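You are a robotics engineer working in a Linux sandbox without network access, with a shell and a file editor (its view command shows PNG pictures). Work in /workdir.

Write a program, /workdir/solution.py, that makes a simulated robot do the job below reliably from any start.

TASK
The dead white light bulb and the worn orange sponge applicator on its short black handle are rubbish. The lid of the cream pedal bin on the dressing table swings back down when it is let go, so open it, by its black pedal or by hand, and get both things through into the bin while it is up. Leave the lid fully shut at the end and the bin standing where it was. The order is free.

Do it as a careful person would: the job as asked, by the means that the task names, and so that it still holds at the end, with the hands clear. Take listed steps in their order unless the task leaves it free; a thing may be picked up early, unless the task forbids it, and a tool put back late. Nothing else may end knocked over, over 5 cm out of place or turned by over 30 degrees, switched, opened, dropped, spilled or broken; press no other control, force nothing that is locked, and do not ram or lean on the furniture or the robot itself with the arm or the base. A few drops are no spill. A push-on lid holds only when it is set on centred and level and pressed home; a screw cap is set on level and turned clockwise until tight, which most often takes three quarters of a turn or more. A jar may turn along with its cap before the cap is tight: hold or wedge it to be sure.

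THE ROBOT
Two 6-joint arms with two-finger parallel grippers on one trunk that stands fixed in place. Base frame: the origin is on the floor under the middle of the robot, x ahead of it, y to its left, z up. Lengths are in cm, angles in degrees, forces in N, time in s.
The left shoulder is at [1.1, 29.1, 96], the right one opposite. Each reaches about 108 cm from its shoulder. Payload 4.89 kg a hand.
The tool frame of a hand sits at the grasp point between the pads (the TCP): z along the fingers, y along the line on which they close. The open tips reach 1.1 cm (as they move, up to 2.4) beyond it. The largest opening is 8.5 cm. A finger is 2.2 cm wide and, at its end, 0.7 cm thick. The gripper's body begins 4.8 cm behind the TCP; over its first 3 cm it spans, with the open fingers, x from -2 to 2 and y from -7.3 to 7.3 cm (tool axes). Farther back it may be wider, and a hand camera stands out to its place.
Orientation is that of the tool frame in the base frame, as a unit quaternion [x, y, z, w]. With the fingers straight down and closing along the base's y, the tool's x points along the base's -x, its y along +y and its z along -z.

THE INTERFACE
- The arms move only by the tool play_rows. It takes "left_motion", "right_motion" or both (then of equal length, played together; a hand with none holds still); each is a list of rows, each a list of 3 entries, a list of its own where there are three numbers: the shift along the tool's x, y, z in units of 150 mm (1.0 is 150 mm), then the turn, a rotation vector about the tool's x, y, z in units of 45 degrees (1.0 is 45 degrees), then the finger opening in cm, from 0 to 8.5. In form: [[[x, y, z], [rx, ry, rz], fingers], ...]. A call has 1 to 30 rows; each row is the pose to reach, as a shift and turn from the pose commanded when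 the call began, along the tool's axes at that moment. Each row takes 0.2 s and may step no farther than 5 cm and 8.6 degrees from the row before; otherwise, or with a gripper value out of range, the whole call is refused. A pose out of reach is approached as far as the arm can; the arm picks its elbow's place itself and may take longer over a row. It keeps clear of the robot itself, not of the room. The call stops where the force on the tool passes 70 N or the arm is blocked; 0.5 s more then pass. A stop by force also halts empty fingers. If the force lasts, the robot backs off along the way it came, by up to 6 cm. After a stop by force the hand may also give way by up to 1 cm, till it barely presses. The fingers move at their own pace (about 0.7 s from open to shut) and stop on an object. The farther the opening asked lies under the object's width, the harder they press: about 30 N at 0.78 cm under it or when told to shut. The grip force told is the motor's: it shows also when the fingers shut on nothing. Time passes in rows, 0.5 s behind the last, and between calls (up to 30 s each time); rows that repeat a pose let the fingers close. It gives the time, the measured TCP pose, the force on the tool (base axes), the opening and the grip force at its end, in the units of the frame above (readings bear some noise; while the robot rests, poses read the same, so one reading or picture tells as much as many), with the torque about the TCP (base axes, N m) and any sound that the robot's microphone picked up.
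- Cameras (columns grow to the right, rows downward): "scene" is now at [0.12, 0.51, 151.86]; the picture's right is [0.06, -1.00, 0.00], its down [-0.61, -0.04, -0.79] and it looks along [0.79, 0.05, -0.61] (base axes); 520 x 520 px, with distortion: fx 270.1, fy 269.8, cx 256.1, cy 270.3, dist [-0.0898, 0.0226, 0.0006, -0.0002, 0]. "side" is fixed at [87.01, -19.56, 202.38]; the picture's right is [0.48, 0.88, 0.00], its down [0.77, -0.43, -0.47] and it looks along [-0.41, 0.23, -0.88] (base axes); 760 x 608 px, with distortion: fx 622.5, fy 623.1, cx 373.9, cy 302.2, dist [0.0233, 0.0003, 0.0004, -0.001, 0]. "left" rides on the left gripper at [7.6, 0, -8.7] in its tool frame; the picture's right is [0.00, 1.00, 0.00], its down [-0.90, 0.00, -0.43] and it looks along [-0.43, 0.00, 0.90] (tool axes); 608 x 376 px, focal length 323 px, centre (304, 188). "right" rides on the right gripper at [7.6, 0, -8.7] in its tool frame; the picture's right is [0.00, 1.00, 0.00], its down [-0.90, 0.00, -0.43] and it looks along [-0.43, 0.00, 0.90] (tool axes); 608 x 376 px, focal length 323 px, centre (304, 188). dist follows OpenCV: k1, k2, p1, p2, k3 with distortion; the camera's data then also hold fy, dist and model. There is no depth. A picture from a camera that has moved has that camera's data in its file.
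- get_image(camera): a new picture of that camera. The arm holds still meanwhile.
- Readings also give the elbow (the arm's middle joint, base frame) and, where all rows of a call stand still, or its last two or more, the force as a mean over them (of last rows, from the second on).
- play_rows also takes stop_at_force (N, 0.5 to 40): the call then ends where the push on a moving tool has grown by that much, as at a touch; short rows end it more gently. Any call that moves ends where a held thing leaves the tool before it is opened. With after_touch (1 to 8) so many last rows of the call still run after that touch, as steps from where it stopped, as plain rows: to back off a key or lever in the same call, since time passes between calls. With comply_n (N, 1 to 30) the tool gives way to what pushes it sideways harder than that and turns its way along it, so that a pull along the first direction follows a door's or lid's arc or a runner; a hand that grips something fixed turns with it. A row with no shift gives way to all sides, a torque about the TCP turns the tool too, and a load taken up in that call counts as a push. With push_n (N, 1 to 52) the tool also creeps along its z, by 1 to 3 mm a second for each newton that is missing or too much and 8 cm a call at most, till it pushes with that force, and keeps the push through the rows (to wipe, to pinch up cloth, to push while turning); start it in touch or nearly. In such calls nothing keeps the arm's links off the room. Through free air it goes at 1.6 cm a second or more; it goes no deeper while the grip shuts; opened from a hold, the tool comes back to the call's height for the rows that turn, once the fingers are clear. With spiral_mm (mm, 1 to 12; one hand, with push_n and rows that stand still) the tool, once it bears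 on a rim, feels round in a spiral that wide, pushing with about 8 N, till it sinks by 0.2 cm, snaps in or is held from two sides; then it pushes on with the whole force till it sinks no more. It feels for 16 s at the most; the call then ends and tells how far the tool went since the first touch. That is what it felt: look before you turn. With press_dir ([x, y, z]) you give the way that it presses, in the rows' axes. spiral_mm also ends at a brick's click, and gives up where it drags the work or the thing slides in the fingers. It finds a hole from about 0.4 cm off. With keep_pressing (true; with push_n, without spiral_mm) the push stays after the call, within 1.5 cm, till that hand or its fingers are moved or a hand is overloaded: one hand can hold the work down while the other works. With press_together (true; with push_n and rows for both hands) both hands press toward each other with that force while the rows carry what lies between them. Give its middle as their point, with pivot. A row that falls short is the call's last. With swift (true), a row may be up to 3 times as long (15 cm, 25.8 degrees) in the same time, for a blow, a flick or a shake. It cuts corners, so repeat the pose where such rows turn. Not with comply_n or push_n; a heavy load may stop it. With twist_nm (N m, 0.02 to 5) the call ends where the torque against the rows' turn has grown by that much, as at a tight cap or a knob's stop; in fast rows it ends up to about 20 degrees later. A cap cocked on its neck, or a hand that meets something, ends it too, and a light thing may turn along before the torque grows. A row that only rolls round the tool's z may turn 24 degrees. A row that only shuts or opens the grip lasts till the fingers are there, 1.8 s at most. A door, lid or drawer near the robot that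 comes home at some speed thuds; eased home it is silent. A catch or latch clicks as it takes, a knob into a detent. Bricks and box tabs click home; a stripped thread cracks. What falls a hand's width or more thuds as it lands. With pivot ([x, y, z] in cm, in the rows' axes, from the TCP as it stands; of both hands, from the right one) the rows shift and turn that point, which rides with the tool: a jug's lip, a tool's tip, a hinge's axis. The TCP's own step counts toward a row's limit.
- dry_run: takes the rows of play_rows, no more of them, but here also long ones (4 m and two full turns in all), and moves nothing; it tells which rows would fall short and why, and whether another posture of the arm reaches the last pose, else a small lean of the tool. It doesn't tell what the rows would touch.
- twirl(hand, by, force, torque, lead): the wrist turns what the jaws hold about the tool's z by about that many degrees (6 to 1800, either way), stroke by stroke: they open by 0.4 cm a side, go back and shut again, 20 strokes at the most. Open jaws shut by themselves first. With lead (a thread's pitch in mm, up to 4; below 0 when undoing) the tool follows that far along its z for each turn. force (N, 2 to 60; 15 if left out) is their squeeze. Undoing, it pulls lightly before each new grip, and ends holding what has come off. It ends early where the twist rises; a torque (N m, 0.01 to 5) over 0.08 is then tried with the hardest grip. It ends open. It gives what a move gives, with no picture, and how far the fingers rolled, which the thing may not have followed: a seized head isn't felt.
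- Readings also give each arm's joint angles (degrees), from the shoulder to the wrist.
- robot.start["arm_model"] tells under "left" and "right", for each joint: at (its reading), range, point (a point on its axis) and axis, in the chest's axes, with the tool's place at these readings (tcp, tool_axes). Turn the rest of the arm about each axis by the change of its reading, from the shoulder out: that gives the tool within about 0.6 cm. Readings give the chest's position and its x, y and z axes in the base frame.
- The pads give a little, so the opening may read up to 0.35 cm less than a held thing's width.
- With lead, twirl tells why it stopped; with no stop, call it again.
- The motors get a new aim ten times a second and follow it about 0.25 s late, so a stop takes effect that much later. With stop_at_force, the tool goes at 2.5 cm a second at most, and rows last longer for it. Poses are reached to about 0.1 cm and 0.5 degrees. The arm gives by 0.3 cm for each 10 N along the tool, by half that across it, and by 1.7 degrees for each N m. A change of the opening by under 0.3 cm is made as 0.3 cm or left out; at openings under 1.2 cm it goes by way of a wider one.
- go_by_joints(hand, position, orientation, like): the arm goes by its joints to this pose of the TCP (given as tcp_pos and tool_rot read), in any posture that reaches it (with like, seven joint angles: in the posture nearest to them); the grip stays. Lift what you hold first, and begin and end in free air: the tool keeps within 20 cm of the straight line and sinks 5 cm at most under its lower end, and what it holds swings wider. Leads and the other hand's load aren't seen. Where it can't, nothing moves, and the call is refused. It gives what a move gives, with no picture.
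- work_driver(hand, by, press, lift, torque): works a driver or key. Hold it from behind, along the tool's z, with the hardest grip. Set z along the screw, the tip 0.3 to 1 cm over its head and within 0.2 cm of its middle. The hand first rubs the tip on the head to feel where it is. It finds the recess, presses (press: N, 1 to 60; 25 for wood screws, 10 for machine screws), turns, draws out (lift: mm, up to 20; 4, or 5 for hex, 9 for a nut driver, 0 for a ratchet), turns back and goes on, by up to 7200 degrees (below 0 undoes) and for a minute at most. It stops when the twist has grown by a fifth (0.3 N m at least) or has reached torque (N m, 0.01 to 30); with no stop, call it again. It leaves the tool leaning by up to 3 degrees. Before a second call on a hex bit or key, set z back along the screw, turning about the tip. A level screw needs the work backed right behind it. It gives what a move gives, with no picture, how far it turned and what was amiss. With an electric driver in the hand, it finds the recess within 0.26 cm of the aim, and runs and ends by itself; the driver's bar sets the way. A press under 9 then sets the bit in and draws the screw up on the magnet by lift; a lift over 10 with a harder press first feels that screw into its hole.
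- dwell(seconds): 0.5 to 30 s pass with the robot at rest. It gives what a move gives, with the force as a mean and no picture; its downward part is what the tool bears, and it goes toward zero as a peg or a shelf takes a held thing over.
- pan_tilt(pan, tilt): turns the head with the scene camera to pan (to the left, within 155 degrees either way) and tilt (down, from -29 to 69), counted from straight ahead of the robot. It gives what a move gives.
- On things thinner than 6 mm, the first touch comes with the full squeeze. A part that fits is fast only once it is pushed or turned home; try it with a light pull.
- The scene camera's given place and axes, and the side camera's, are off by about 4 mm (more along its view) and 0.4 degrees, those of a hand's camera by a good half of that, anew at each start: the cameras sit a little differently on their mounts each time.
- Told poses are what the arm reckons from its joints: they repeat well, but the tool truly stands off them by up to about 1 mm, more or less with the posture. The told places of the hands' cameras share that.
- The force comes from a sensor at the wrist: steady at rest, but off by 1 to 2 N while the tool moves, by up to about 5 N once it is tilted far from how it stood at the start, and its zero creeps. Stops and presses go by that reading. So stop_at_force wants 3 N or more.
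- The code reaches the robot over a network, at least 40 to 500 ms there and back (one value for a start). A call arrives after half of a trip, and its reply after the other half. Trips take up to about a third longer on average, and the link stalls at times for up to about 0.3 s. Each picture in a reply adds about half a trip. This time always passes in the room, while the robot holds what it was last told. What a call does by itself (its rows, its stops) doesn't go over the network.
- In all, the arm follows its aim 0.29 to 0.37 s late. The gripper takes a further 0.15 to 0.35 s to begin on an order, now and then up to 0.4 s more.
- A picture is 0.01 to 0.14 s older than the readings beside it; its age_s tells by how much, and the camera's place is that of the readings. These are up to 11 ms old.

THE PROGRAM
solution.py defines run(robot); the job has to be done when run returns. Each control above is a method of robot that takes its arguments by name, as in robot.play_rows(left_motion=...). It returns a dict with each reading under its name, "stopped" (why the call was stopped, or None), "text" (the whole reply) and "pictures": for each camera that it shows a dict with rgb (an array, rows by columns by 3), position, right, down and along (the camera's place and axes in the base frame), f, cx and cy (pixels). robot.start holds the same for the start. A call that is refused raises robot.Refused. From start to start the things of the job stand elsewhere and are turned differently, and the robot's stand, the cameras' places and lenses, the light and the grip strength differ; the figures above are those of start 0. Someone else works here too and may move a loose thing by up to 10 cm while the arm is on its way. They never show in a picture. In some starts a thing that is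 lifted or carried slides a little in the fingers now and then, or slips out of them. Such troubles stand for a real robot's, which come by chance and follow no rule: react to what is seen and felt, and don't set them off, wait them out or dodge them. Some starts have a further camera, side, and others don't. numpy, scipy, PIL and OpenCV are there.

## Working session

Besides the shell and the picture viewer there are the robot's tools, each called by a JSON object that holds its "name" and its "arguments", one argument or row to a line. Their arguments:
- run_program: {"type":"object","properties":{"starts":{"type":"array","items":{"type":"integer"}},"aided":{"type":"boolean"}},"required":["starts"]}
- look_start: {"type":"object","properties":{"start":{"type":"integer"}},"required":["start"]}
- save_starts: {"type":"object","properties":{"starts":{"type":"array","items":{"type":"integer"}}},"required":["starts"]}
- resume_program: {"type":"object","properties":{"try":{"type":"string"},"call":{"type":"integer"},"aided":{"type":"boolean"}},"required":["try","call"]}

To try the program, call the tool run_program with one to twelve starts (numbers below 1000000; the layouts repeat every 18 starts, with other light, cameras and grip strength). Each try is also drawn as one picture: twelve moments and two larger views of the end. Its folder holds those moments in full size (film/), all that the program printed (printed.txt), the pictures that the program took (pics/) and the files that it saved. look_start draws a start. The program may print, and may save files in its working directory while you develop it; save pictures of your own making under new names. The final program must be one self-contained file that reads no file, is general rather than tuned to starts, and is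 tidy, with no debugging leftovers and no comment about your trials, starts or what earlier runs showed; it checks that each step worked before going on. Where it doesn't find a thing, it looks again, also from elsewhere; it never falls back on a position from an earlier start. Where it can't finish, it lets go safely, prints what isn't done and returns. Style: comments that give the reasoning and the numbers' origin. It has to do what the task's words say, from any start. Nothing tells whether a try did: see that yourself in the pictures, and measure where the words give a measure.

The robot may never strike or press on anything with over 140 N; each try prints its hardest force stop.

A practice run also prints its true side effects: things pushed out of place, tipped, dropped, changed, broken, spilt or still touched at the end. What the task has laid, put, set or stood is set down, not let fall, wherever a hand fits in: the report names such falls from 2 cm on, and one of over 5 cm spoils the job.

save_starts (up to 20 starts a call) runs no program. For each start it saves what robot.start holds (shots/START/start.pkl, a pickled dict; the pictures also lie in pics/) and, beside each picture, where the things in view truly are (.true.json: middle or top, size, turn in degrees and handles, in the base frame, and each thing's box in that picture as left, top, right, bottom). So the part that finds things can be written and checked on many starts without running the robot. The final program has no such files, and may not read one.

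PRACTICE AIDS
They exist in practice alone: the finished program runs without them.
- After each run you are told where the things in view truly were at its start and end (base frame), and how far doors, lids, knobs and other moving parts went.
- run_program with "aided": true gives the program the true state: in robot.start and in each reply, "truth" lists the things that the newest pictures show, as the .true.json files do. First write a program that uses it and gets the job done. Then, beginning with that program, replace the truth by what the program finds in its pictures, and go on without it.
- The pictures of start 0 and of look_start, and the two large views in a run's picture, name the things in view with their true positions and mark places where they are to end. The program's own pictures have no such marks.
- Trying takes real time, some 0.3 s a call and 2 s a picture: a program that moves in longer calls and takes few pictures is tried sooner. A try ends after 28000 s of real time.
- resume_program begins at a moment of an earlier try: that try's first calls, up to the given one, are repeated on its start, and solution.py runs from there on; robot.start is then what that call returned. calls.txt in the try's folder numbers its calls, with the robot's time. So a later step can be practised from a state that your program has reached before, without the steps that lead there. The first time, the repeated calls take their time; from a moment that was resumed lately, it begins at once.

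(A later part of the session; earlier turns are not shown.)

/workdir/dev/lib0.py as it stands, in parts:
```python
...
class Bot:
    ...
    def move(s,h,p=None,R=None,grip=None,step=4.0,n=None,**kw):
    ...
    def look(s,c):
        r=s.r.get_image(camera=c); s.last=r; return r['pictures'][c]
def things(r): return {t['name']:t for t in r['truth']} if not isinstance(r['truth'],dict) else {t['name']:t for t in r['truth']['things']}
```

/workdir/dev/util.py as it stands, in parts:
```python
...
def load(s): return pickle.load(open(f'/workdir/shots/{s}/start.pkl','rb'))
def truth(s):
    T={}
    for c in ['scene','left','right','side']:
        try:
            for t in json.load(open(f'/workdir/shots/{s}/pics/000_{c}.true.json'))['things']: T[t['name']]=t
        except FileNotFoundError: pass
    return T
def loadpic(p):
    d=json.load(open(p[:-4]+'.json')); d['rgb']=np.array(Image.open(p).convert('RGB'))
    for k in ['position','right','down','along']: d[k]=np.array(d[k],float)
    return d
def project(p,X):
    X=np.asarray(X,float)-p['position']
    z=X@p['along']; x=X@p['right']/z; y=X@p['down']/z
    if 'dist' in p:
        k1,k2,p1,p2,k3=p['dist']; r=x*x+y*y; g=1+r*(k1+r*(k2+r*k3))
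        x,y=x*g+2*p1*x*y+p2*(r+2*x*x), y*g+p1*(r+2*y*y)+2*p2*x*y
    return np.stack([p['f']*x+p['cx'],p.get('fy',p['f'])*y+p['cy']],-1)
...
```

```bash
cd /workdir/runs/002_start0; ls . pics film | head -80; cut -c1-150 printed.txt | grep -E '^[0-9]+ |stopped|heard|tcp_pos|time'; head -12 calls.txt; sed -n 18,24p printed.txt | cut -c1-300
```

```text
.:
calls.txt
film
film.png
pics
printed.txt
solution.py

film:
00_0s.png
01_12s.png
02_19s.png
03_24s.png
04_31s.png
05_39s.png
06_46s.png
07_54s.png
08_62s.png
09_70s.png
10_81s.png
11_82s.png

pics:
000_left.json
000_left.png
000_right.json
000_right.png
000_scene.json
000_scene.png
000_side.json
000_side.png
002_left.json
002_left.png
005_left.json
005_left.png
007_left.json
007_left.png
010_left.json
010_left.png
011_scene.json
011_scene.png
016_scene.json
016_scene.png
019_scene.json
019_scene.png
022_scene.json
022_scene.png
025_scene.json
025_scene.png
028_scene.json
028_scene.png
031_scene.json
031_scene.png
034_scene.json
034_scene.png
037_scene.json
037_scene.png
040_scene.json
040_scene.png
043_scene.json
043_scene.png
046_scene.json
046_scene.png
049_scene.json
049_scene.png
052_scene.json
052_scene.png
055_scene.json
055_scene.png
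058_scene.json
058_scene.png
059_left.json
059_left.png
060_side.json
060_side.png
061_right.json
061_right.png
064_scene.json
064_scene.png
time: 3.2
left_tcp_pos: [58.08, 35.5, 125.01]
right_tcp_pos: [35.46, -15.72, 145.96]
time: 12.2
left_tcp_pos: [60.55, 22.3, 84.49]
right_tcp_pos: [35.47, -15.73, 145.94]
stopped stopped in row 7 (left hand): the force on the tool changed by as much as was asked; the commanded pose now lies on the row's line, as far alo
time: 16.2
left_tcp_pos: [60.52, 22.31, 83.03]
right_tcp_pos: [35.47, -15.72, 145.95]
stopped in row 7 (left hand): the force on the tool changed by as much as was asked; the commanded pose now lies on the row's line, as far along as th
1 19.2 [60.52, 22.31, 83.03] [-0.8, -0.6, 5.3] [0.08, 0.03, 0.01] -0.0 {'name': 'pedal bin', 'centre': [63.6, 6.0, 93.2], 'size': [25.0, 25.0, 34.5], 
2 23.1 [60.52, 22.36, 82.87] [-2.8, -0.9, 13.7] [0.17, 0.08, 0.0] 3.8 {'name': 'pedal bin', 'centre': [63.6, 6.0, 93.2], 'size': [25.0, 25.0, 34.5], '
3 26.9 [60.51, 22.32, 82.19] [-2.6, 1.2, 12.6] [0.18, 0.08, 0.01] 19.2 {'name': 'pedal bin', 'centre': [63.6, 6.0, 93.2], 'size': [25.0, 25.0, 34.5], 
4 30.6 [60.52, 22.34, 82.04] [-2.5, 1.6, 12.7] [0.24, 0.08, 0.01] 22.4 {'name': 'pedal bin', 'centre': [63.6, 6.0, 93.2], 'size': [25.0, 25.0, 34.5], 
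5 34.2 [60.53, 22.33, 81.74] [-2.6, 1.4, 12.2] [0.24, 0.07, 0.01] 29.4 {'name': 'pedal bin', 'centre': [63.6, 6.0, 93.2], 'size': [25.0, 25.0, 34.5], 
6 38.3 [60.52, 22.31, 81.49] [-2.6, 1.1, 11.2] [0.25, 0.05, 0.04] 35.2 {'name': 'pedal bin', 'centre': [63.6, 6.0, 93.2], 'size': [25.0, 25.0, 34.5], 
7 42.0 [60.52, 22.31, 81.31] [-2.1, 1.3, 10.7] [0.22, 0.04, 0.01] 39.6 {'name': 'pedal bin', 'centre': [63.6, 6.0, 93.2], 'size': [25.0, 25.0, 34.5], 
8 45.8 [60.53, 22.3, 81.0] [-2.1, 1.3, 9.6] [0.18, 0.05, 0.02] 46.3 {'name': 'pedal bin', 'centre': [63.6, 6.0, 93.2], 'size': [25.0, 25.0, 34.5], 'ya
9 49.6 [60.56, 22.26, 80.66] [-2.0, 1.8, 8.7] [0.18, 0.03, 0.02] 54.6 {'name': 'pedal bin', 'centre': [63.6, 6.0, 93.2], 'size': [25.0, 25.0, 34.5], '
10 53.5 [60.55, 22.26, 80.61] [0.3, -0.6, 9.0] [0.11, -0.05, 0.03] 55.7 {'name': 'pedal bin', 'centre': [63.6, 6.0, 93.2], 'size': [25.0, 25.0, 34.5],
11 57.5 [60.54, 22.24, 80.2] [1.4, -2.2, 6.8] [0.16, -0.06, 0.02] 65.2 {'name': 'pedal bin', 'centre': [63.6, 6.0, 93.2], 'size': [25.0, 25.0, 34.5], 
12 61.3 [60.53, 22.28, 80.06] [1.5, -3.8, 8.6] [0.1, -0.03, 0.01] 68.2 {'name': 'pedal bin', 'centre': [63.6, 6.0, 93.2], 'size': [25.0, 25.0, 34.5], 
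13 65.2 [60.53, 22.28, 80.05] [0.7, -7.0, 14.9] [0.03, -0.01, 0.01] 68.2 {'name': 'pedal bin', 'centre': [63.6, 6.0, 93.2], 'size': [25.0, 25.0, 34.5]
14 69.2 [60.52, 22.28, 80.04] [-2.4, -7.5, 27.2] [0.02, 0.1, 0.01] 68.2 {'name': 'pedal bin', 'centre': [63.6, 6.0, 93.2], 'size': [25.0, 25.0, 34.5],
15 73.0 [60.53, 22.27, 80.03] [-6.7, -10.5, 46.9] [-0.04, 0.2, 0.04] 68.2 {'name': 'pedal bin', 'centre': [63.6, 6.0, 93.3], 'size': [25.0, 25.0, 34.5
time: 81.0
left_tcp_pos: [60.37, 22.47, 83.15]
right_tcp_pos: [35.46, -15.72, 145.94]
heard: thud
    b.look('scene'); TT=things(b.last); print(b.last['time'],TT['pedal bin lid']['now'],TT['pedal bin'])
KeyError: 'time'
1 3.2 s play_rows
2 3.8 s get_image
3 6.5 s play_rows
4 7.1 s get_image
5 9.9 s play_rows
6 10.4 s get_image
7 12.2 s play_rows
8 12.7 s get_image
9 13.4 s get_image
10 16.2 s play_rows
11 17.8 s play_rows
12 19.2 s dwell
right_elbow: [9.7, -39.71, 138.33]
left joints allow a turn about the tool's z of: [70.0, -270.0]
chest position: [-0.01, -0.0, 96.0]
chest axes: [[1.0, 0.0, 0.0], [0.0, 1.0, 0.0], [0.0, 0.0, 1.0]]
head pan, tilt: [3.4, 37.9] []
taken
time: 12.2
```

View /workdir/runs/002_start0/film.png

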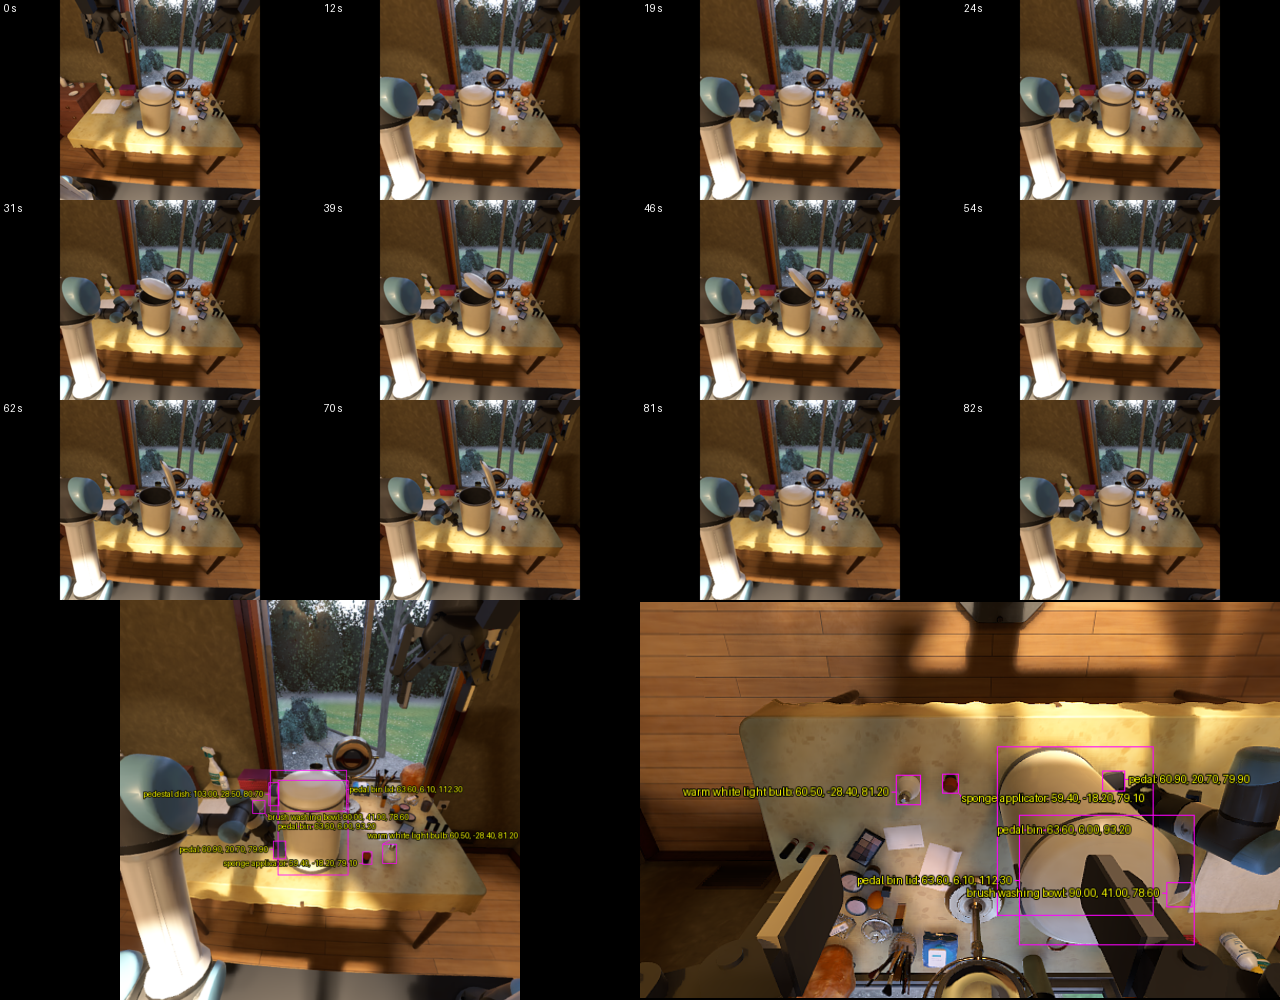

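```bash
cd /workdir/runs/002_start0/pics; python3 -c "
from PIL import Image
M=Image.new('RGB',(1824,1000))
for i,n in enumerate(['002_left','005_left','007_left']): M.paste(Image.open(n+'.png'),(608*i,0))
M.paste(Image.open('060_side.png'),(0,380)); M.paste(Image.open('061_right.png'),(760,380)); M.paste(Image.open('058_scene.png').crop((110,130,360,400)).resize((450,486)),(1370,380))
M.save('/tmp/z.png')"; grep -m1 'stopped in row' ../printed.txt; head -1 ../printed.txt | cut -c1-200
```

```text
stopped stopped in row 7 (left hand): the force on the tool changed by as much as was asked; the commanded pose now lies on the row's line, as far along as the tool got
{'pedal bin lid': {'name': 'pedal bin lid', 'centre': [63.6, 6.1, 112.3], 'handles': [[61.1, 19.5, 111.1]], 'moves': 'turns', 'axis': [0.98, 0.18, 0.0], 'pivot': [65.9, -6.3, 110.9], 'now': -0.0, 'shu
```

View /tmp/z.png

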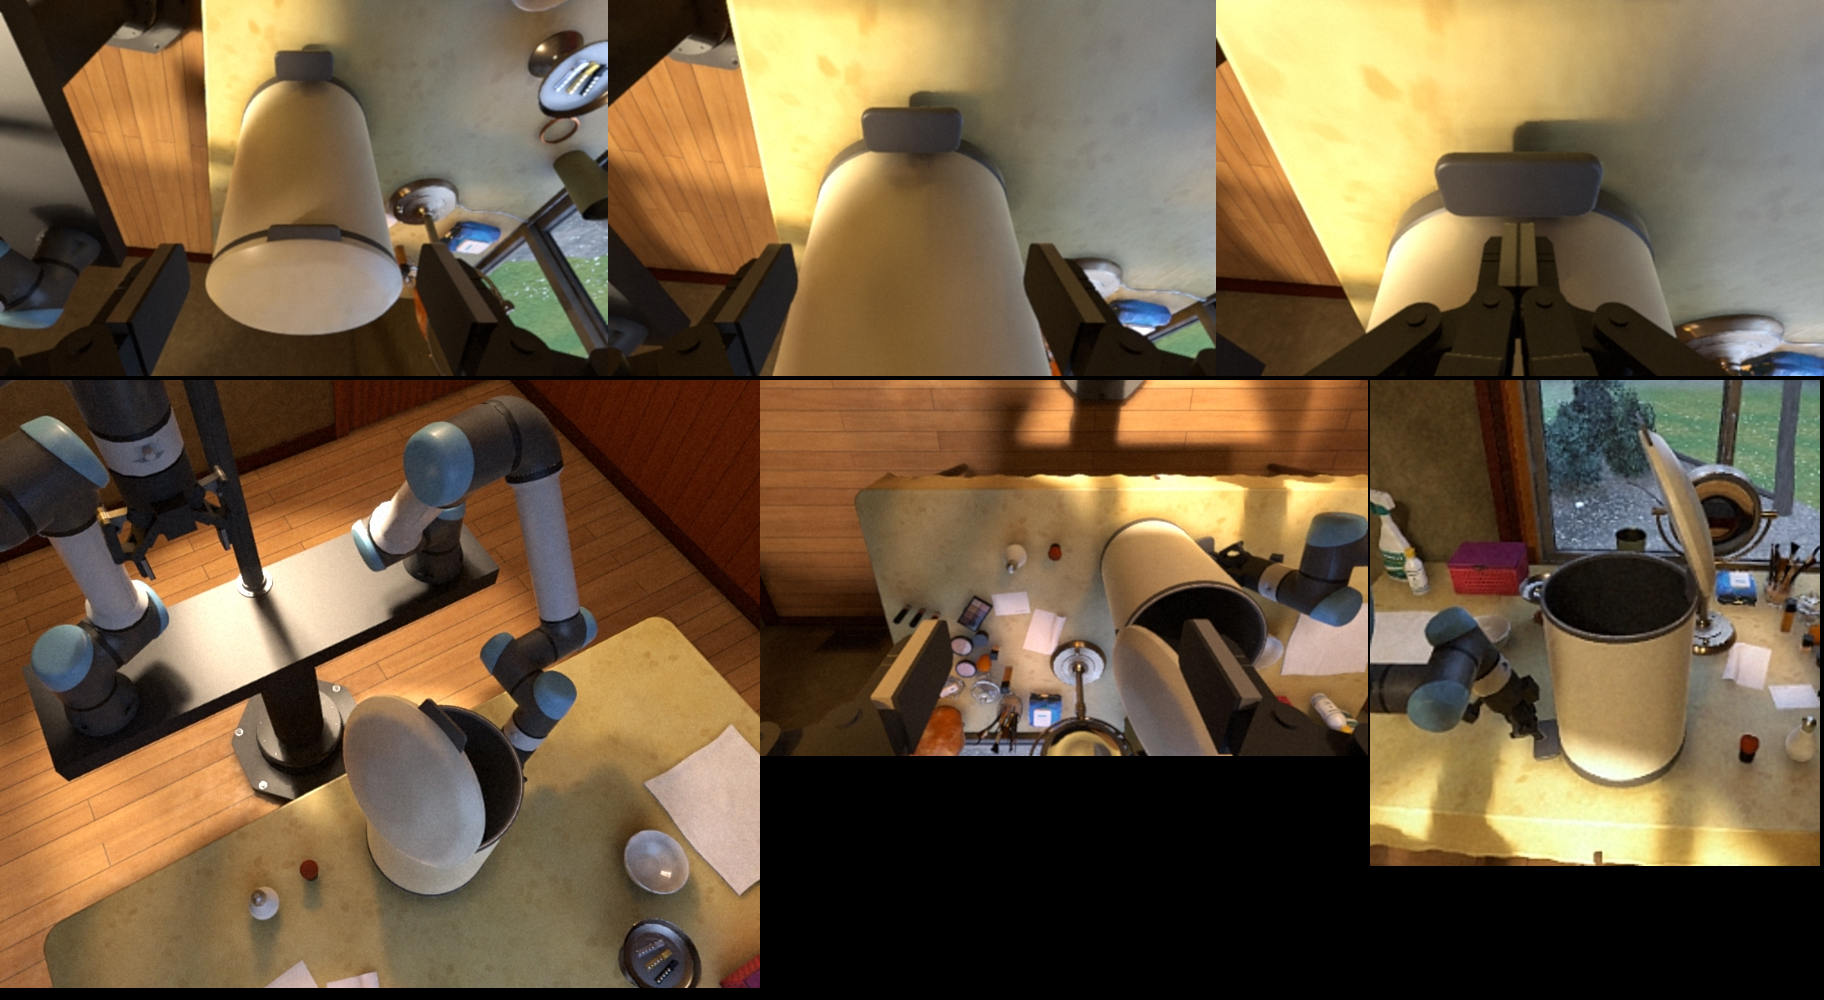

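```bash
cd /workdir/dev; cat > kin.py <<'E'
from util import *
from scipy.spatial.transform import Rotation as Rot
UP=np.array([0,0,1.])
def unit(v): v=np.asarray(v,float); return v/np.linalg.norm(v,axis=-1,keepdims=True)
def frame(z,x):
    z=unit(z); x=unit(np.asarray(x,float)-z*np.dot(x,z)); return np.column_stack([x,np.cross(z,x),z])
def chain(hand,p,R):
    s=1 if hand=='left' else -1
    base=np.array([6,42*s,96.]); z=R[:,2]
    w3=p-24.2*z; d=w3-base; r=np.hypot(*d[:2]); off=13.4
    th=np.arctan2(d[1],d[0])+s*np.arcsin(min(1,off/r))
    f=np.array([np.cos(th),np.sin(th),0]); n=s*np.array([f[1],-f[0],0])   # n points inward
    a=np.cross(n,z)*s; a=a/np.linalg.norm(a)
    if np.cross(n,-UP)@f*s<0: a=-a
    w2=w3-10*a; w1=w2-12.7*n
    u=(w1-base)@f; v=w1[2]-96; D=np.hypot(u,v)
    if D>80: return None
    al=np.arctan2(v,u)+np.arccos((42.5**2+D*D-39.2**2)/(2*42.5*D))
    el=base+0.7*n+42.5*(np.cos(al)*f+np.sin(al)*UP)
    return dict(base=base,el=el,w1=w1,w2=w2,w3=w3,n=n,a=a,D=D,j6=np.degrees(np.arccos(n@z)))
HAND=np.array([[0,0,1,1.5],[0,3,-1,1.8],[0,-3,-1,1.8],[0,5.3,-5,2.3],[0,-5.3,-5,2.3],[0,5,-8,2.5],[0,-5,-8,2.5],[0,0,-8,4],[0,0,-12,4.5],[0,0,-16,4.3],[0,0,-20,4.3],[0,0,-24,4.5],[0,0,-26,4.5],[8.2,0,-10.2,3.3],[5,0,-12,2.5]])
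def spheres(hand,p,R,held=0):
    c=chain(hand,p,R)
    if c is None: return None
    S=[np.c_[p+HAND[:,:3]@R.T,HAND[:,3]]]
    def seg(a,b,r,n): S.append(np.c_[np.linspace(a,b,n),np.full(n,r)])
    seg(c['w3'],c['w2']-2*c['a'],4.5,5); seg(c['w2'],c['w1']-2*c['n'],4.5,6); seg(c['w1'],c['el'],4.3,14)
    if held: S.append([[*(p+R[:,2]*6.5),3]])
    return np.vstack(S)
def clear(S,c,e,ang=68):
    P=S[:,:3]-[c[0],c[1],0]; r=np.hypot(P[:,0],P[:,1])
    wall=np.hypot(r-12.1,np.maximum(P[:,2]-110.5,0))-0.6
    a=np.radians(ang); u=e*np.cos(a)+UP*np.sin(a); nn=UP*np.cos(a)-e*np.sin(a)
    Q=P-(-12.6*e+110.9*UP+12.7*u); h=Q@nn; rr=np.linalg.norm(Q-np.outer(h,nn),axis=1)
    lid=np.hypot(np.maximum(rr-12.7,0),np.maximum(np.abs(h-1.3)-1.8,0))
    tab=np.linalg.norm(np.maximum(np.abs(np.c_[Q@u-13.5,Q@np.cross(nn,u),h])-[1.3,4,.5],0),axis=1)
    return (np.minimum(np.minimum(wall,lid),tab)-S[:,3]).min()
if __name__=='__main__':
    d=load(0)
    print(chain('left',np.array([35.09,16.61,145.97]),np.diag([-1,1,-1.])));print(chain('right',np.array([35.47,-15.72,145.95]),np.diag([-1,1,-1.])))
    from scipy.optimize import differential_evolution as de
    for s in [0,10,12,2,6,7,17]:
        b=truth(s)['pedal bin'];c=np.array(b['centre']);ph=np.radians(b['yaw']-90);e=np.array([np.cos(ph),np.sin(ph),0]);t=np.cross(UP,e)
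        def pose(x):
            z=-unit(UP+e*np.tan(np.radians(x[0]))+t*np.tan(np.radians(x[1])));R=frame(z,e*np.cos(np.radians(x[2]))+t*np.sin(np.radians(x[2])))
            return np.array([c[0],c[1],x[5]])+e*x[3]+t*x[4],R
        def cost(x):
            p,R=pose(x);m=9
            for k in [0,5,10,15,20]:
                S=spheres('right',p-R[:,2]*k,R,1)
                if S is None: return 1e3
                m=min(m,clear(S,c,e))
            return p[2]+30*max(0,2.5-m)
        r=de(cost,[(-10,60),(-50,50),(-180,180),(-8,8),(-8,8),(85,125)],maxiter=60,popsize=10,seed=0,polish=False)
        print(s,round(np.degrees(ph)%360),r.x.round(1),r.fun,chain('right',*pose(r.x))['j6'])
E
time python3 kin.py
```

```text
{'base': array([ 6., 42., 96.]), 'el': array([  8.82373394,  40.17806015, 138.37271601]), 'w1': array([ 30.25380051,  32.03404534, 170.17      ]), 'w2': array([ 25.74224958,  20.16240231, 170.17      ]), 'w3': array([ 35.09,  16.61, 170.17]), 'n': array([-0.35524023, -0.93477504,  0.        ]), 'a': array([ 0.93477504, -0.35524023,  0.        ]), 'D': np.float64(78.66553242459368), 'j6': np.float64(90.0)}
{'base': array([  6., -42.,  96.]), 'el': array([  9.74596259, -39.74074339, 138.28006059]), 'w1': array([ 30.92506859, -31.23236921, 170.15      ]), 'w2': array([ 26.19079287, -19.44777616, 170.15      ]), 'w3': array([ 35.47, -15.72, 170.15]), 'n': array([-0.37277762,  0.92792071, -0.        ]), 'a': array([0.92792071, 0.37277762, 0.        ]), 'D': np.float64(78.96159457030116), 'j6': np.float64(90.0)}
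0 101 [  3.7  38.9  79.2   2.4   4.1 111.6] 111.5971997420806 109.74687947227679
10 97 [  4.   46.3  85.8   1.6   4.7 112.5] 112.51666037582996 118.7208941023166
12 115 [  3.8  33.6   2.5   1.7  -2.  109. ] 109.0183264494781 92.92753135749751
2 130 [  9.2  31.9  -1.9  -0.6  -1.5 108.7] 108.71240692047189 97.34347129133306
6 134 [  18.1   16.  -131.7   -2.    -0.6   98.4] 98.41920567136003 102.31293182444955
7 170 [  17.8   20.6 -126.2   -1.8   -1.6   99.4] 99.398240954426 82.16520528448983
17 173 [ 26.7   6.5 151.4  -2.3  -2.1 102.4] 102.38720164483887 105.67866986250644
real	0m27.278s
user	0m27.029s
sys	0m0.132s
```

```bash
cd /workdir/dev; cat > e2.py <<'E'
def run(robot):
    b=Bot(robot); T=things(robot.start)
    c=np.array(T['pedal bin lid']['centre']); h=np.array(T['pedal bin lid']['handles'][0]); e=unit([*(h-c)[:2],0]); c=np.array([*T['pedal bin']['centre'][:2],0])
    up=np.array([0,0,1.]); tg=np.cross(up,e)
    t=np.radians(22); R=frame(-up*np.cos(t)-e*np.sin(t),e)
    b.move('left',c+e*30+up*125,R)
    b.move('left',c+e*19+up*88,R,grip=0)
    b.move('left',c+e*16.6+up*84,R)
    r=b.move('left',c+e*16.6+up*79.3,R,step=0.2,stop_at_force=25); print(r['text'][:330])
    D=frame(-up,[-1,0,0])
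    for name,z,w in [('warm white light bulb',86.0,0),('sponge applicator',80.5,0)]:
        q=np.array([*T[name]['centre'][:2],0])
        b.move('right',[40,-28,125],D,grip=8.5)
        b.move('right',q+[-6,-6,112],D); b.look('right')
        b.move('right',q+[-6,0,98],D); b.look('right')
        b.move('right',q+[-12,0,84],frame([1,0,-.6],[0,0,-1]) if False else frame([.5,0,-1],[-1,0,0])); b.look('right')
        b.move('right',q+[-6,0,96],D)
        b.move('right',q+[0,0,94],D); b.look('right')
        b.move('right',q+[0,0,z],D,step=2); b.look('right')
        r=b.move('right',grip=w,n=1); print(name,r['right_grip_width'],r['right_grasp_force'],r['right_ft_force']); b.look('right')
        r=b.move('right',q+[0,-3,100],D); print(r['right_grip_width'],r['right_grasp_force'],r['right_ft_force']); b.look('right'); b.look('scene')
        x=np.radians([4,39,79]); zz=-unit(up+e*np.tan(x[0])+tg*np.tan(x[1])); R2=frame(zz,e*np.cos(x[2])+tg*np.sin(x[2])); p=c+e*2.4+tg*4.1+up*112.5
        b.move('right',[40,-25,126],D)
        b.move('right',p-zz*18,R2); b.look('right')
        r=b.move('right',p,R2,step=2); b.look('right'); b.look('side'); b.look('scene'); print(r['right_grip_width'],r['right_joint angles'])
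        r=b.move('right',grip=5.5,n=1); print(r['text'][-60:])
        b.look('right')
        r=b.move('right',p-zz*18,R2); print(r['text'][-60:]); b.look('right')
        print(b.now['left_ft_force'])
    b.move('right',[40,-25,126],D)
    r=b.move('left',c+e*16.6+up*82.2,R,n=12); print(r['text'][-60:])
    r=b.move('left',c+e*16.6+up*83.4,R,n=30); print(r['text'][-60:])
    r=b.move('left',c+e*26+up*100,R); b.look('scene')
E
cat lib0.py e2.py > ../solution.py
```

```text
(no output)
```

{"name": "run_program", "arguments": {
  "starts": [0],
  "aided": true
}}

```text
start 0: the program ran to its end; ended at 119 s after 65 calls; force stops 0; side effects: none; picture: runs/003_start0/film.png
truly, at the start (base frame, cm): pedal bin lid middle [63.6, 6.1, 112.3], turned to -0.0 degrees (shut 0.0, open 94.0); sponge applicator middle [59.4, -18.2, 79.1], turned 148.0 degrees; pedal bin middle [63.6, 6.0, 93.2], turned -169.0 degrees; warm white light bulb middle [60.5, -28.4, 81.2], turned 90.0 degrees
truly, at the end (base frame, cm): pedal bin lid middle [63.6, 6.1, 112.3], turned to -0.0 degrees (shut 0.0, open 94.0); sponge applicator middle [56.4, 9.2, 80.0], turned 113.0 degrees; pedal bin middle [63.6, 6.0, 93.2], turned -169.0 degrees; warm white light bulb middle [69.1, 6.9, 80.8], turned 79.0 degrees; pedal middle [60.9, 20.7, 79.9], turned to -0.0 degrees (shut 0.0, open 6.0); brush washing bowl middle [90.0, 41.0, 78.6], turned -90.0 degrees
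truly, parts that move: pedal bin lid turns from 0 (shut) to 94 (open) degrees: -0 at the start, -0 to 68.2 on the way, -0 at the end; pedal turns from 0 (shut) to 6 (open) degrees: -0 at the start, -0 to 6.5 on the way, -0 at the end; silver hair clip arm turns from 0 (shut) to 24 (open) degrees: -0 at the start, -0 to -0 on the way, -0 at the end; gold hair clip arm turns from 0 (shut) to 24 (open) degrees: -0 at the start, -0 to -0 on the way, -0 at the end; black hair clip arm turns from 0 (shut) to 24 (open) degrees: -0 at the start, -0 to -0 on the way, -0 at the end; palette lid turns from 0 (shut) to 135 (open) degrees: -0 at the start, -0 to -0 on the way, -0 at the end; mirror head turns from 0 (shut) to 180 (open) degrees: -0 at the start, -0 to -0 on the way, -0 at the end; mirror light knob turns from 0 (shut) to 120 (open) degrees: 0 at the start, 0 to 0 on the way, 0 at the end
time: 14.2
left_tcp_pos: [60.55, 22.3, 80.05]
left_tool_rot: [0.626, 0.756, -0.122, 0.147]
left_ft_force: [-3.7, -1.0, 18.0]
left_torque: [0.13, 0.13, 0.01]
left_grip_width: 0.0
left_grasp_force: 20.2
left_joint angles: [-2.9, 27.3, 0.0, 117.1, 147.5, 68.2, -81.5]
left_elbow: [25.52, 42.3, 133.8]
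right_tcp_pos: [35.4, -15.74, 14
warm white light bulb 2.91 29.9 [-0.1, -0.1, -0.2]
2.68 29.6 [-0.2, -0.2, -0.6]
2.65 [39.1, 18.9, 0.0, 86.7, 139.7, 110.4, 35.1]
0004, -0.0001, 1.0]]
head pan, tilt: [3.4, 37.9]
heard: thud
.0001], [-0.0004, -0.0001, 1.0]]
head pan, tilt: [3.4, 37.9]
[-3.5, -0.9, 17.9]
sponge applicator 3.43 29.9 [1.2, 0.4, 2.0]
3.43 29.6 [0.1, -0.1, -0.2]
3.41 [39.2, 19.0, 0.0, 86.6, 139.7, 110.6, 34.9]
-0.0001, 1.0]]
head pan, tilt: [3.4, 37.9]
heard: thud, thud
.0001], [-0.0004, -0.0001, 1.0]]
head pan, tilt: [3.4, 37.9]
[-3.3, -0.8, 17.4]
.0001], [-0.0002, -0.0001, 1.0]]
head pan, tilt: [3.4, 37.9]
0], [0.0, 0.0, 1.0]]
head pan, tilt: [3.4, 37.9]
heard: thud
```

```bash
cd /workdir/runs/003_start0/pics; ls *.png | tr '\n' ' '; cat > /workdir/dev/mont.py <<'E'
import sys
from PIL import Image, ImageDraw
cols=int(sys.argv[1]); sc=float(sys.argv[2]); fs=sys.argv[3:]
ims=[Image.open(f).convert('RGB') for f in fs]
w=int(608*sc);h=int(376*sc)
M=Image.new('RGB',(w*cols,h*((len(ims)+cols-1)//cols)))
for i,(im,f) in enumerate(zip(ims,fs)):
    k=min(w/im.width,h/im.height); im=im.resize((int(im.width*k),int(im.height*k)),Image.LANCZOS); ImageDraw.Draw(im).text((3,3),f[-34:],fill=(0,255,0))
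    M.paste(im,((i%cols)*w,(i//cols)*h))
M.save('/tmp/z.png')
E
python3 /workdir/dev/mont.py 4 0.75 $(ls *right.png | tail -n +2)
```

```text
000_left.png 000_right.png 000_scene.png 000_side.png 010_right.png 012_right.png 015_right.png 018_right.png 021_right.png 023_right.png 026_right.png 027_scene.png 031_right.png 033_right.png 034_side.png 035_scene.png 037_right.png 039_right.png 044_right.png 046_right.png 049_right.png 052_right.png 055_right.png 057_right.png 060_right.png 061_scene.png 065_right.png 067_right.png 068_side.png 069_scene.png 071_right.png 073_right.png 081_scene.png 
```

View /tmp/z.png

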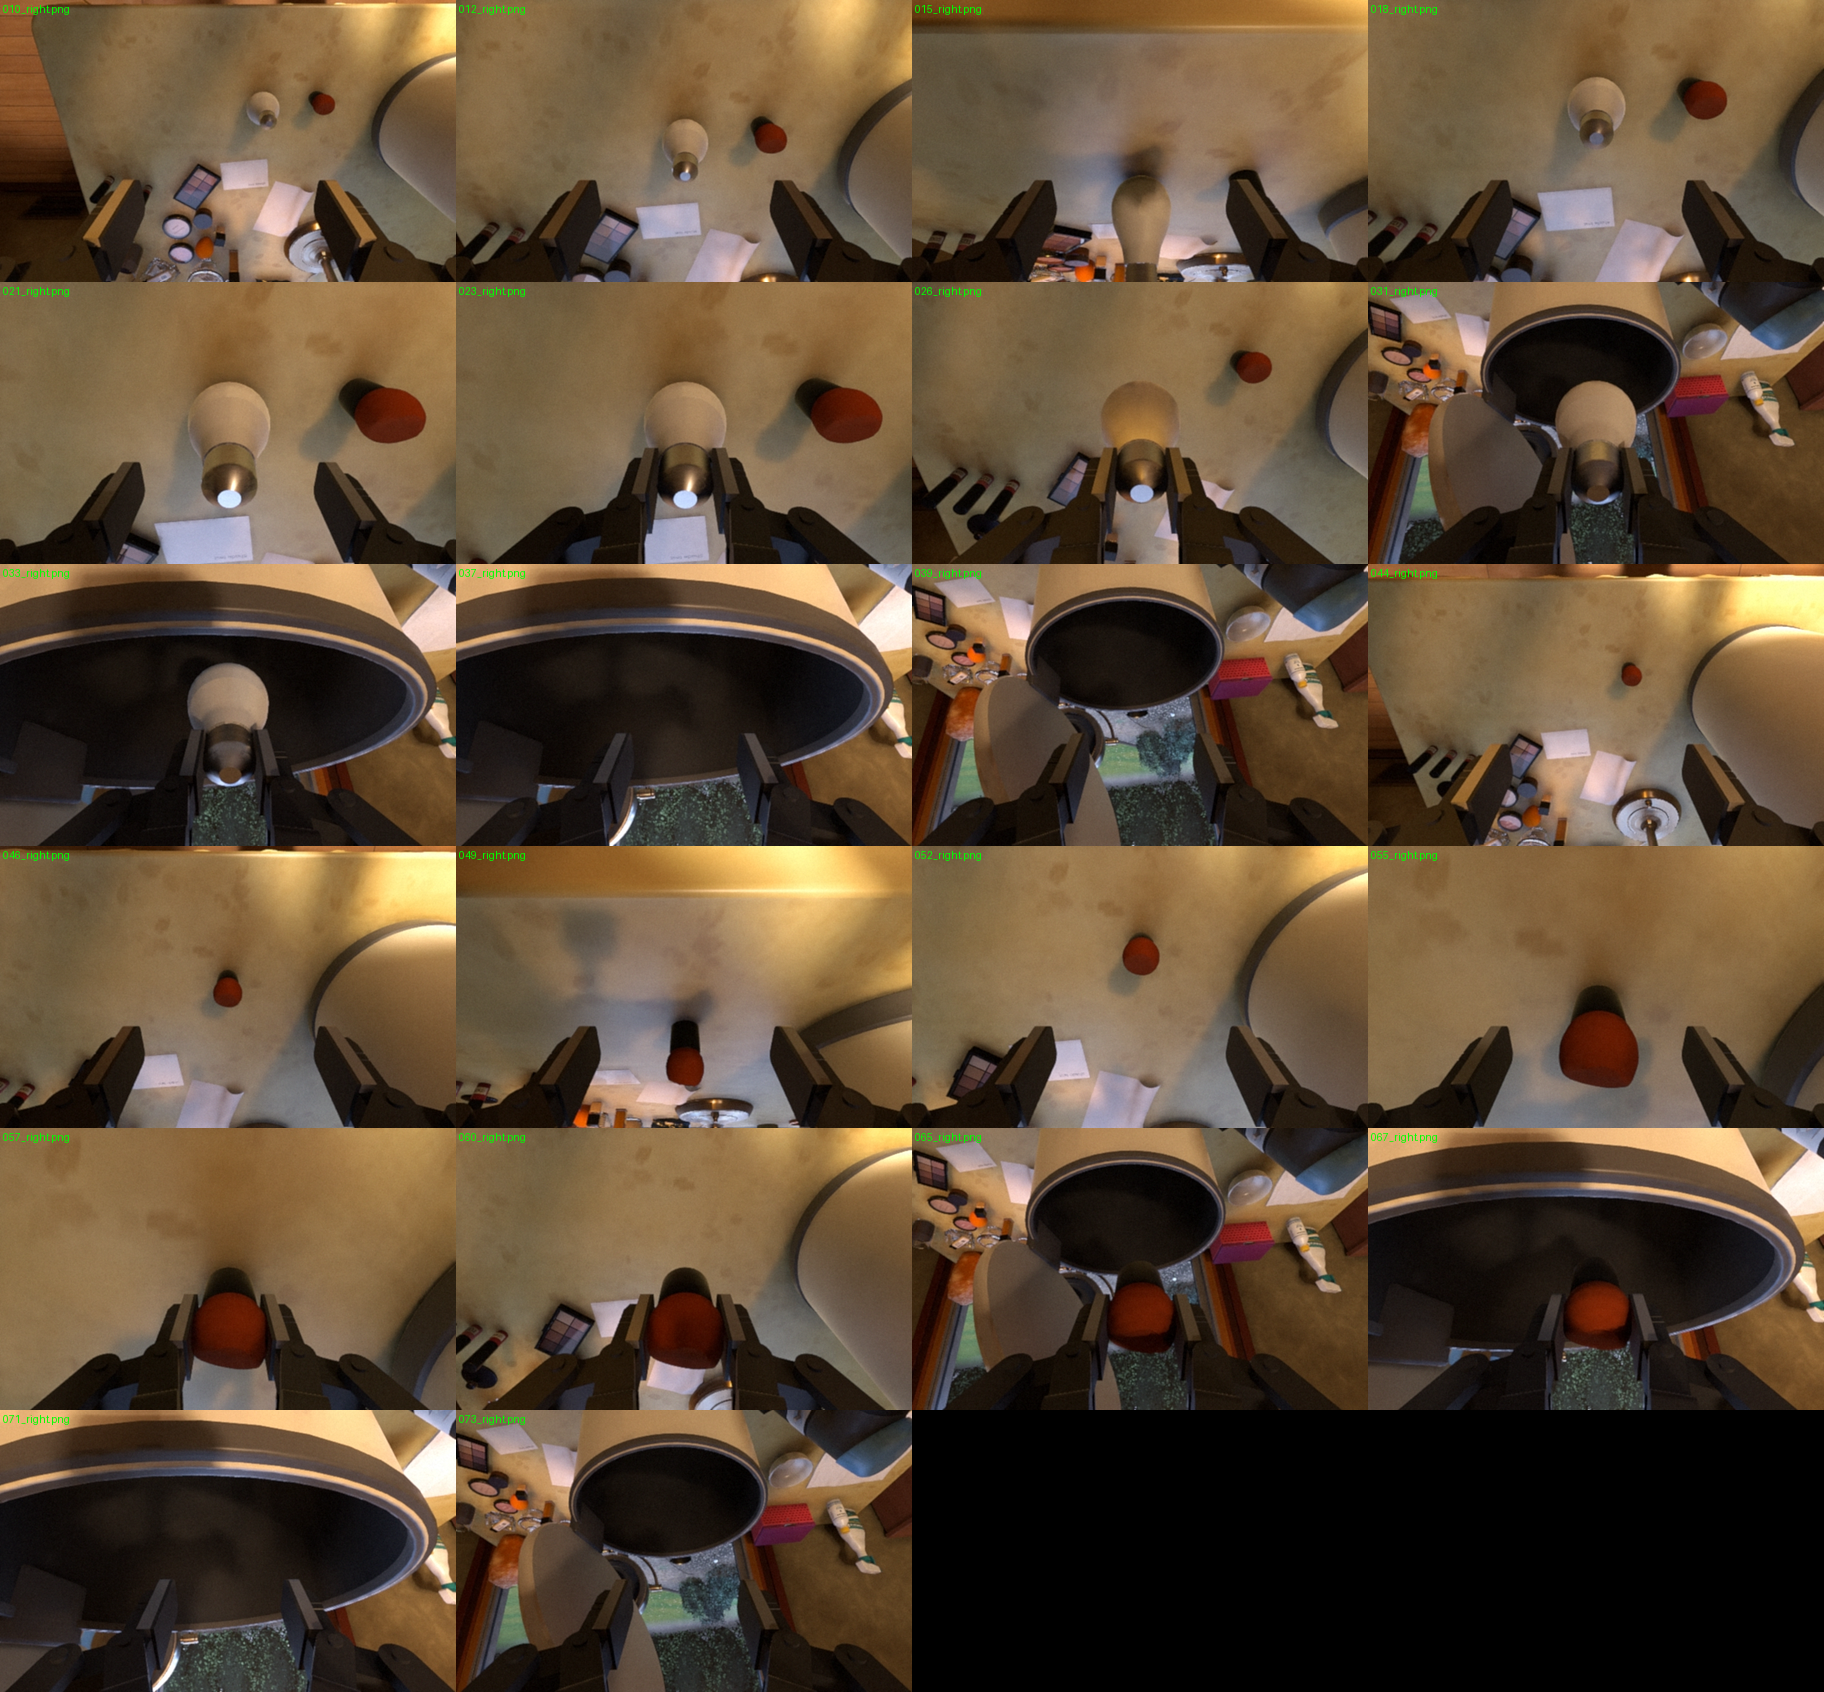

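```bash
cd /workdir/dev; cat > a.py <<'E'
from util import *
c=np.array([63.6,6.0]);ph=np.radians(100.5)
def unwrap(p,r,z0,z1,a0):
    a,z=np.meshgrid(a0+np.radians(np.arange(-80,80,0.25)),np.arange(z1,z0,-0.04))
    X=np.dstack([c[0]+r*np.cos(a),c[1]+r*np.sin(a),z]); uv=project(p,X).astype(np.float32)
    im=cv2.remap(p['rgb'],uv[...,0],uv[...,1],cv2.INTER_CUBIC)
    for zz in range(int(z0),int(z1)+1):
        y=int((z1-zz)/0.04); 
        for x in range(0,640,160): cv2.line(im,(x,y),(x+20,y),(0,255,0),1)
        cv2.putText(im,str(zz),(22,y+4),0,0.35,(0,255,0))
    return im
out=[]
for f,z0,z1 in [('002_start0/pics/002_left',107,114),('003_start0/pics/039_right',107,114),('002_start0/pics/005_left',74,81),('003_start0/pics/046_right',74,81),('002_start0/pics/000_left',107,114),('002_start0/pics/000_scene',107,114)]:
    p=loadpic('/workdir/runs/'+f+'.png'); d=p['position'][:2]-c
    out.append(unwrap(p,12.6,z0,z1,np.arctan2(d[1],d[0])))
A=np.vstack([np.hstack(out[i:i+2]) for i in (0,2,4)])
def side(f,q):
    p=loadpic('/workdir/runs/003_start0/pics/'+f+'.png')
    y,z=np.meshgrid(np.arange(-4,4,.025),np.arange(88,75,-.025)); X=np.dstack([0*y+q[0],y+q[1],z]); uv=project(p,X).astype(np.float32)
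    im=cv2.remap(p['rgb'],uv[...,0],uv[...,1],cv2.INTER_CUBIC); im=(255*(im/255.)**.6).astype(np.uint8)
    for zz in range(76,88): cv2.line(im,(0,(88-zz)*40),(20,(88-zz)*40),(0,255,0)); cv2.putText(im,str(zz),(22,(88-zz)*40+4),0,0.35,(0,255,0))
    for yy in range(-3,4): cv2.line(im,(160+yy*40,500),(160+yy*40,520),(0,255,0))
    return im
B=np.hstack([side('015_right',(60.5,-28.4)),side('012_right',(60.5,-28.4)),side('049_right',(59.4,-18.2)),side('055_right',(59.4,-18.2))])
Image.fromarray(np.vstack([A,B])).save('/tmp/z.png')
E
python3 a.py
```

```text
(no output)
```

View /tmp/z.png

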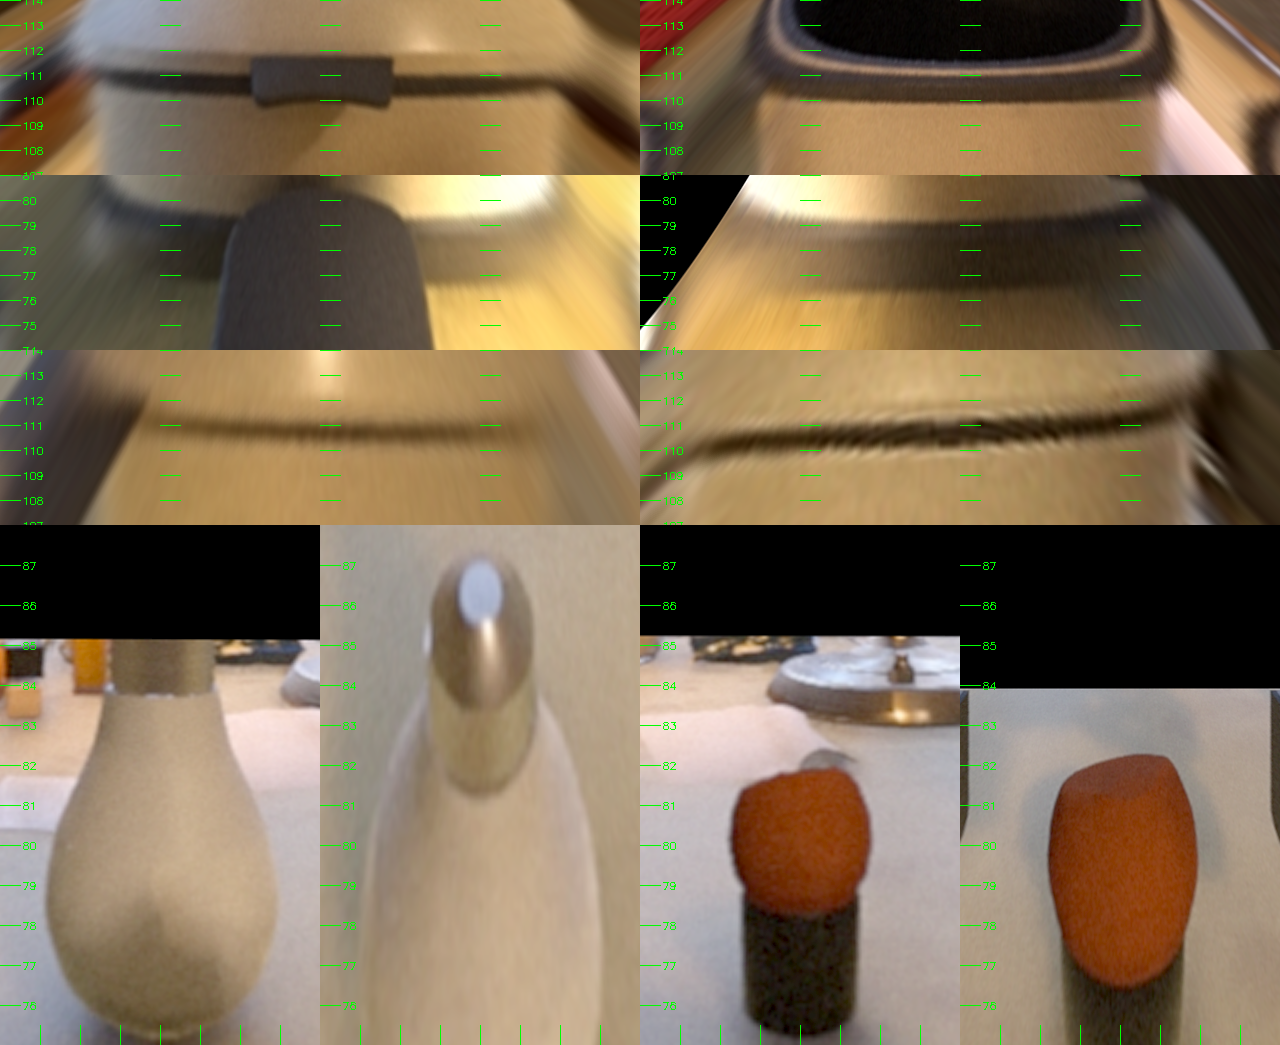

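{"name": "save_starts", "arguments": {
  "starts": [18,19,20,21,22,23,24,25,26,27,28,29,30,31,32,33,34,35,36,37]
}}

```text
shots/18: start.pkl, pics/000_scene.true.json, pics/000_right.true.json, pics/000_left.true.json, pics/000_side.true.json
shots/19: start.pkl, pics/000_scene.true.json, pics/000_right.true.json, pics/000_left.true.json, pics/000_side.true.json
shots/20: start.pkl, pics/000_scene.true.json, pics/000_right.true.json, pics/000_left.true.json, pics/000_side.true.json
shots/21: start.pkl, pics/000_scene.true.json, pics/000_right.true.json, pics/000_left.true.json, pics/000_side.true.json
shots/22: start.pkl, pics/000_scene.true.json, pics/000_right.true.json, pics/000_left.true.json, pics/000_side.true.json
shots/23: start.pkl, pics/000_scene.true.json, pics/000_right.true.json, pics/000_left.true.json, pics/000_side.true.json
shots/24: start.pkl, pics/000_scene.true.json, pics/000_right.true.json, pics/000_left.true.json, pics/000_side.true.json
shots/25: start.pkl, pics/000_scene.true.json, pics/000_right.true.json, pics/000_left.true.json, pics/000_side.true.json
shots/26: start.pkl, pics/000_scene.true.json, pics/000_right.true.json, pics/000_left.true.json, pics/000_side.true.json
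shots/27: start.pkl, pics/000_scene.true.json, pics/000_right.true.json, pics/000_left.true.json, pics/000_side.true.json
shots/28: start.pkl, pics/000_scene.true.json, pics/000_right.true.json, pics/000_left.true.json, pics/000_side.true.json
shots/29: start.pkl, pics/000_scene.true.json, pics/000_right.true.json, pics/000_left.true.json, pics/000_side.true.json
shots/30: start.pkl, pics/000_scene.true.json, pics/000_right.true.json, pics/000_left.true.json, pics/000_side.true.json
shots/31: start.pkl, pics/000_scene.true.json, pics/000_right.true.json, pics/000_left.true.json, pics/000_side.true.json
shots/32: start.pkl, pics/000_scene.true.json, pics/000_right.true.json, pics/000_left.true.json, pics/000_side.true.json
shots/33: start.pkl, pics/000_scene.true.json, pics/000_right.true.json, pics/000_left.true.json, pics/000_side.true.json
shots/34: start.pkl, pics/000_scene.true.json, pics/000_right.true.json, pics/000_left.true.json, pics/000_side.true.json
shots/35: start.pkl, pics/000_scene.true.json, pics/000_right.true.json, pics/000_left.true.json, pics/000_side.true.json
shots/36: start.pkl, pics/000_scene.true.json, pics/000_right.true.json, pics/000_left.true.json, pics/000_side.true.json
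shots/37: start.pkl, pics/000_scene.true.json, pics/000_right.true.json, pics/000_left.true.json, pics/000_side.true.json
```

{"name": "save_starts", "arguments": {
  "starts": [38,39,40,41,42,43,44,45,46,47,48,49,50,51,52,53]
}}

```text
shots/38: start.pkl, pics/000_scene.true.json, pics/000_right.true.json, pics/000_left.true.json, pics/000_side.true.json
shots/39: start.pkl, pics/000_scene.true.json, pics/000_right.true.json, pics/000_left.true.json, pics/000_side.true.json
shots/40: start.pkl, pics/000_scene.true.json, pics/000_right.true.json, pics/000_left.true.json, pics/000_side.true.json
shots/41: start.pkl, pics/000_scene.true.json, pics/000_right.true.json, pics/000_left.true.json, pics/000_side.true.json
shots/42: start.pkl, pics/000_scene.true.json, pics/000_right.true.json, pics/000_left.true.json, pics/000_side.true.json
shots/43: start.pkl, pics/000_scene.true.json, pics/000_right.true.json, pics/000_left.true.json, pics/000_side.true.json
shots/44: start.pkl, pics/000_scene.true.json, pics/000_right.true.json, pics/000_left.true.json, pics/000_side.true.json
shots/45: start.pkl, pics/000_scene.true.json, pics/000_right.true.json, pics/000_left.true.json, pics/000_side.true.json
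shots/46: start.pkl, pics/000_scene.true.json, pics/000_right.true.json, pics/000_left.true.json, pics/000_side.true.json
shots/47: start.pkl, pics/000_scene.true.json, pics/000_right.true.json, pics/000_left.true.json, pics/000_side.true.json
shots/48: start.pkl, pics/000_scene.true.json, pics/000_right.true.json, pics/000_left.true.json, pics/000_side.true.json
shots/49: start.pkl, pics/000_scene.true.json, pics/000_right.true.json, pics/000_left.true.json, pics/000_side.true.json
shots/50: start.pkl, pics/000_scene.true.json, pics/000_right.true.json, pics/000_left.true.json, pics/000_side.true.json
shots/51: start.pkl, pics/000_scene.true.json, pics/000_right.true.json, pics/000_left.true.json, pics/000_side.true.json
shots/52: start.pkl, pics/000_scene.true.json, pics/000_right.true.json, pics/000_left.true.json, pics/000_side.true.json
shots/53: start.pkl, pics/000_scene.true.json, pics/000_right.true.json, pics/000_left.true.json, pics/000_side.true.json
```

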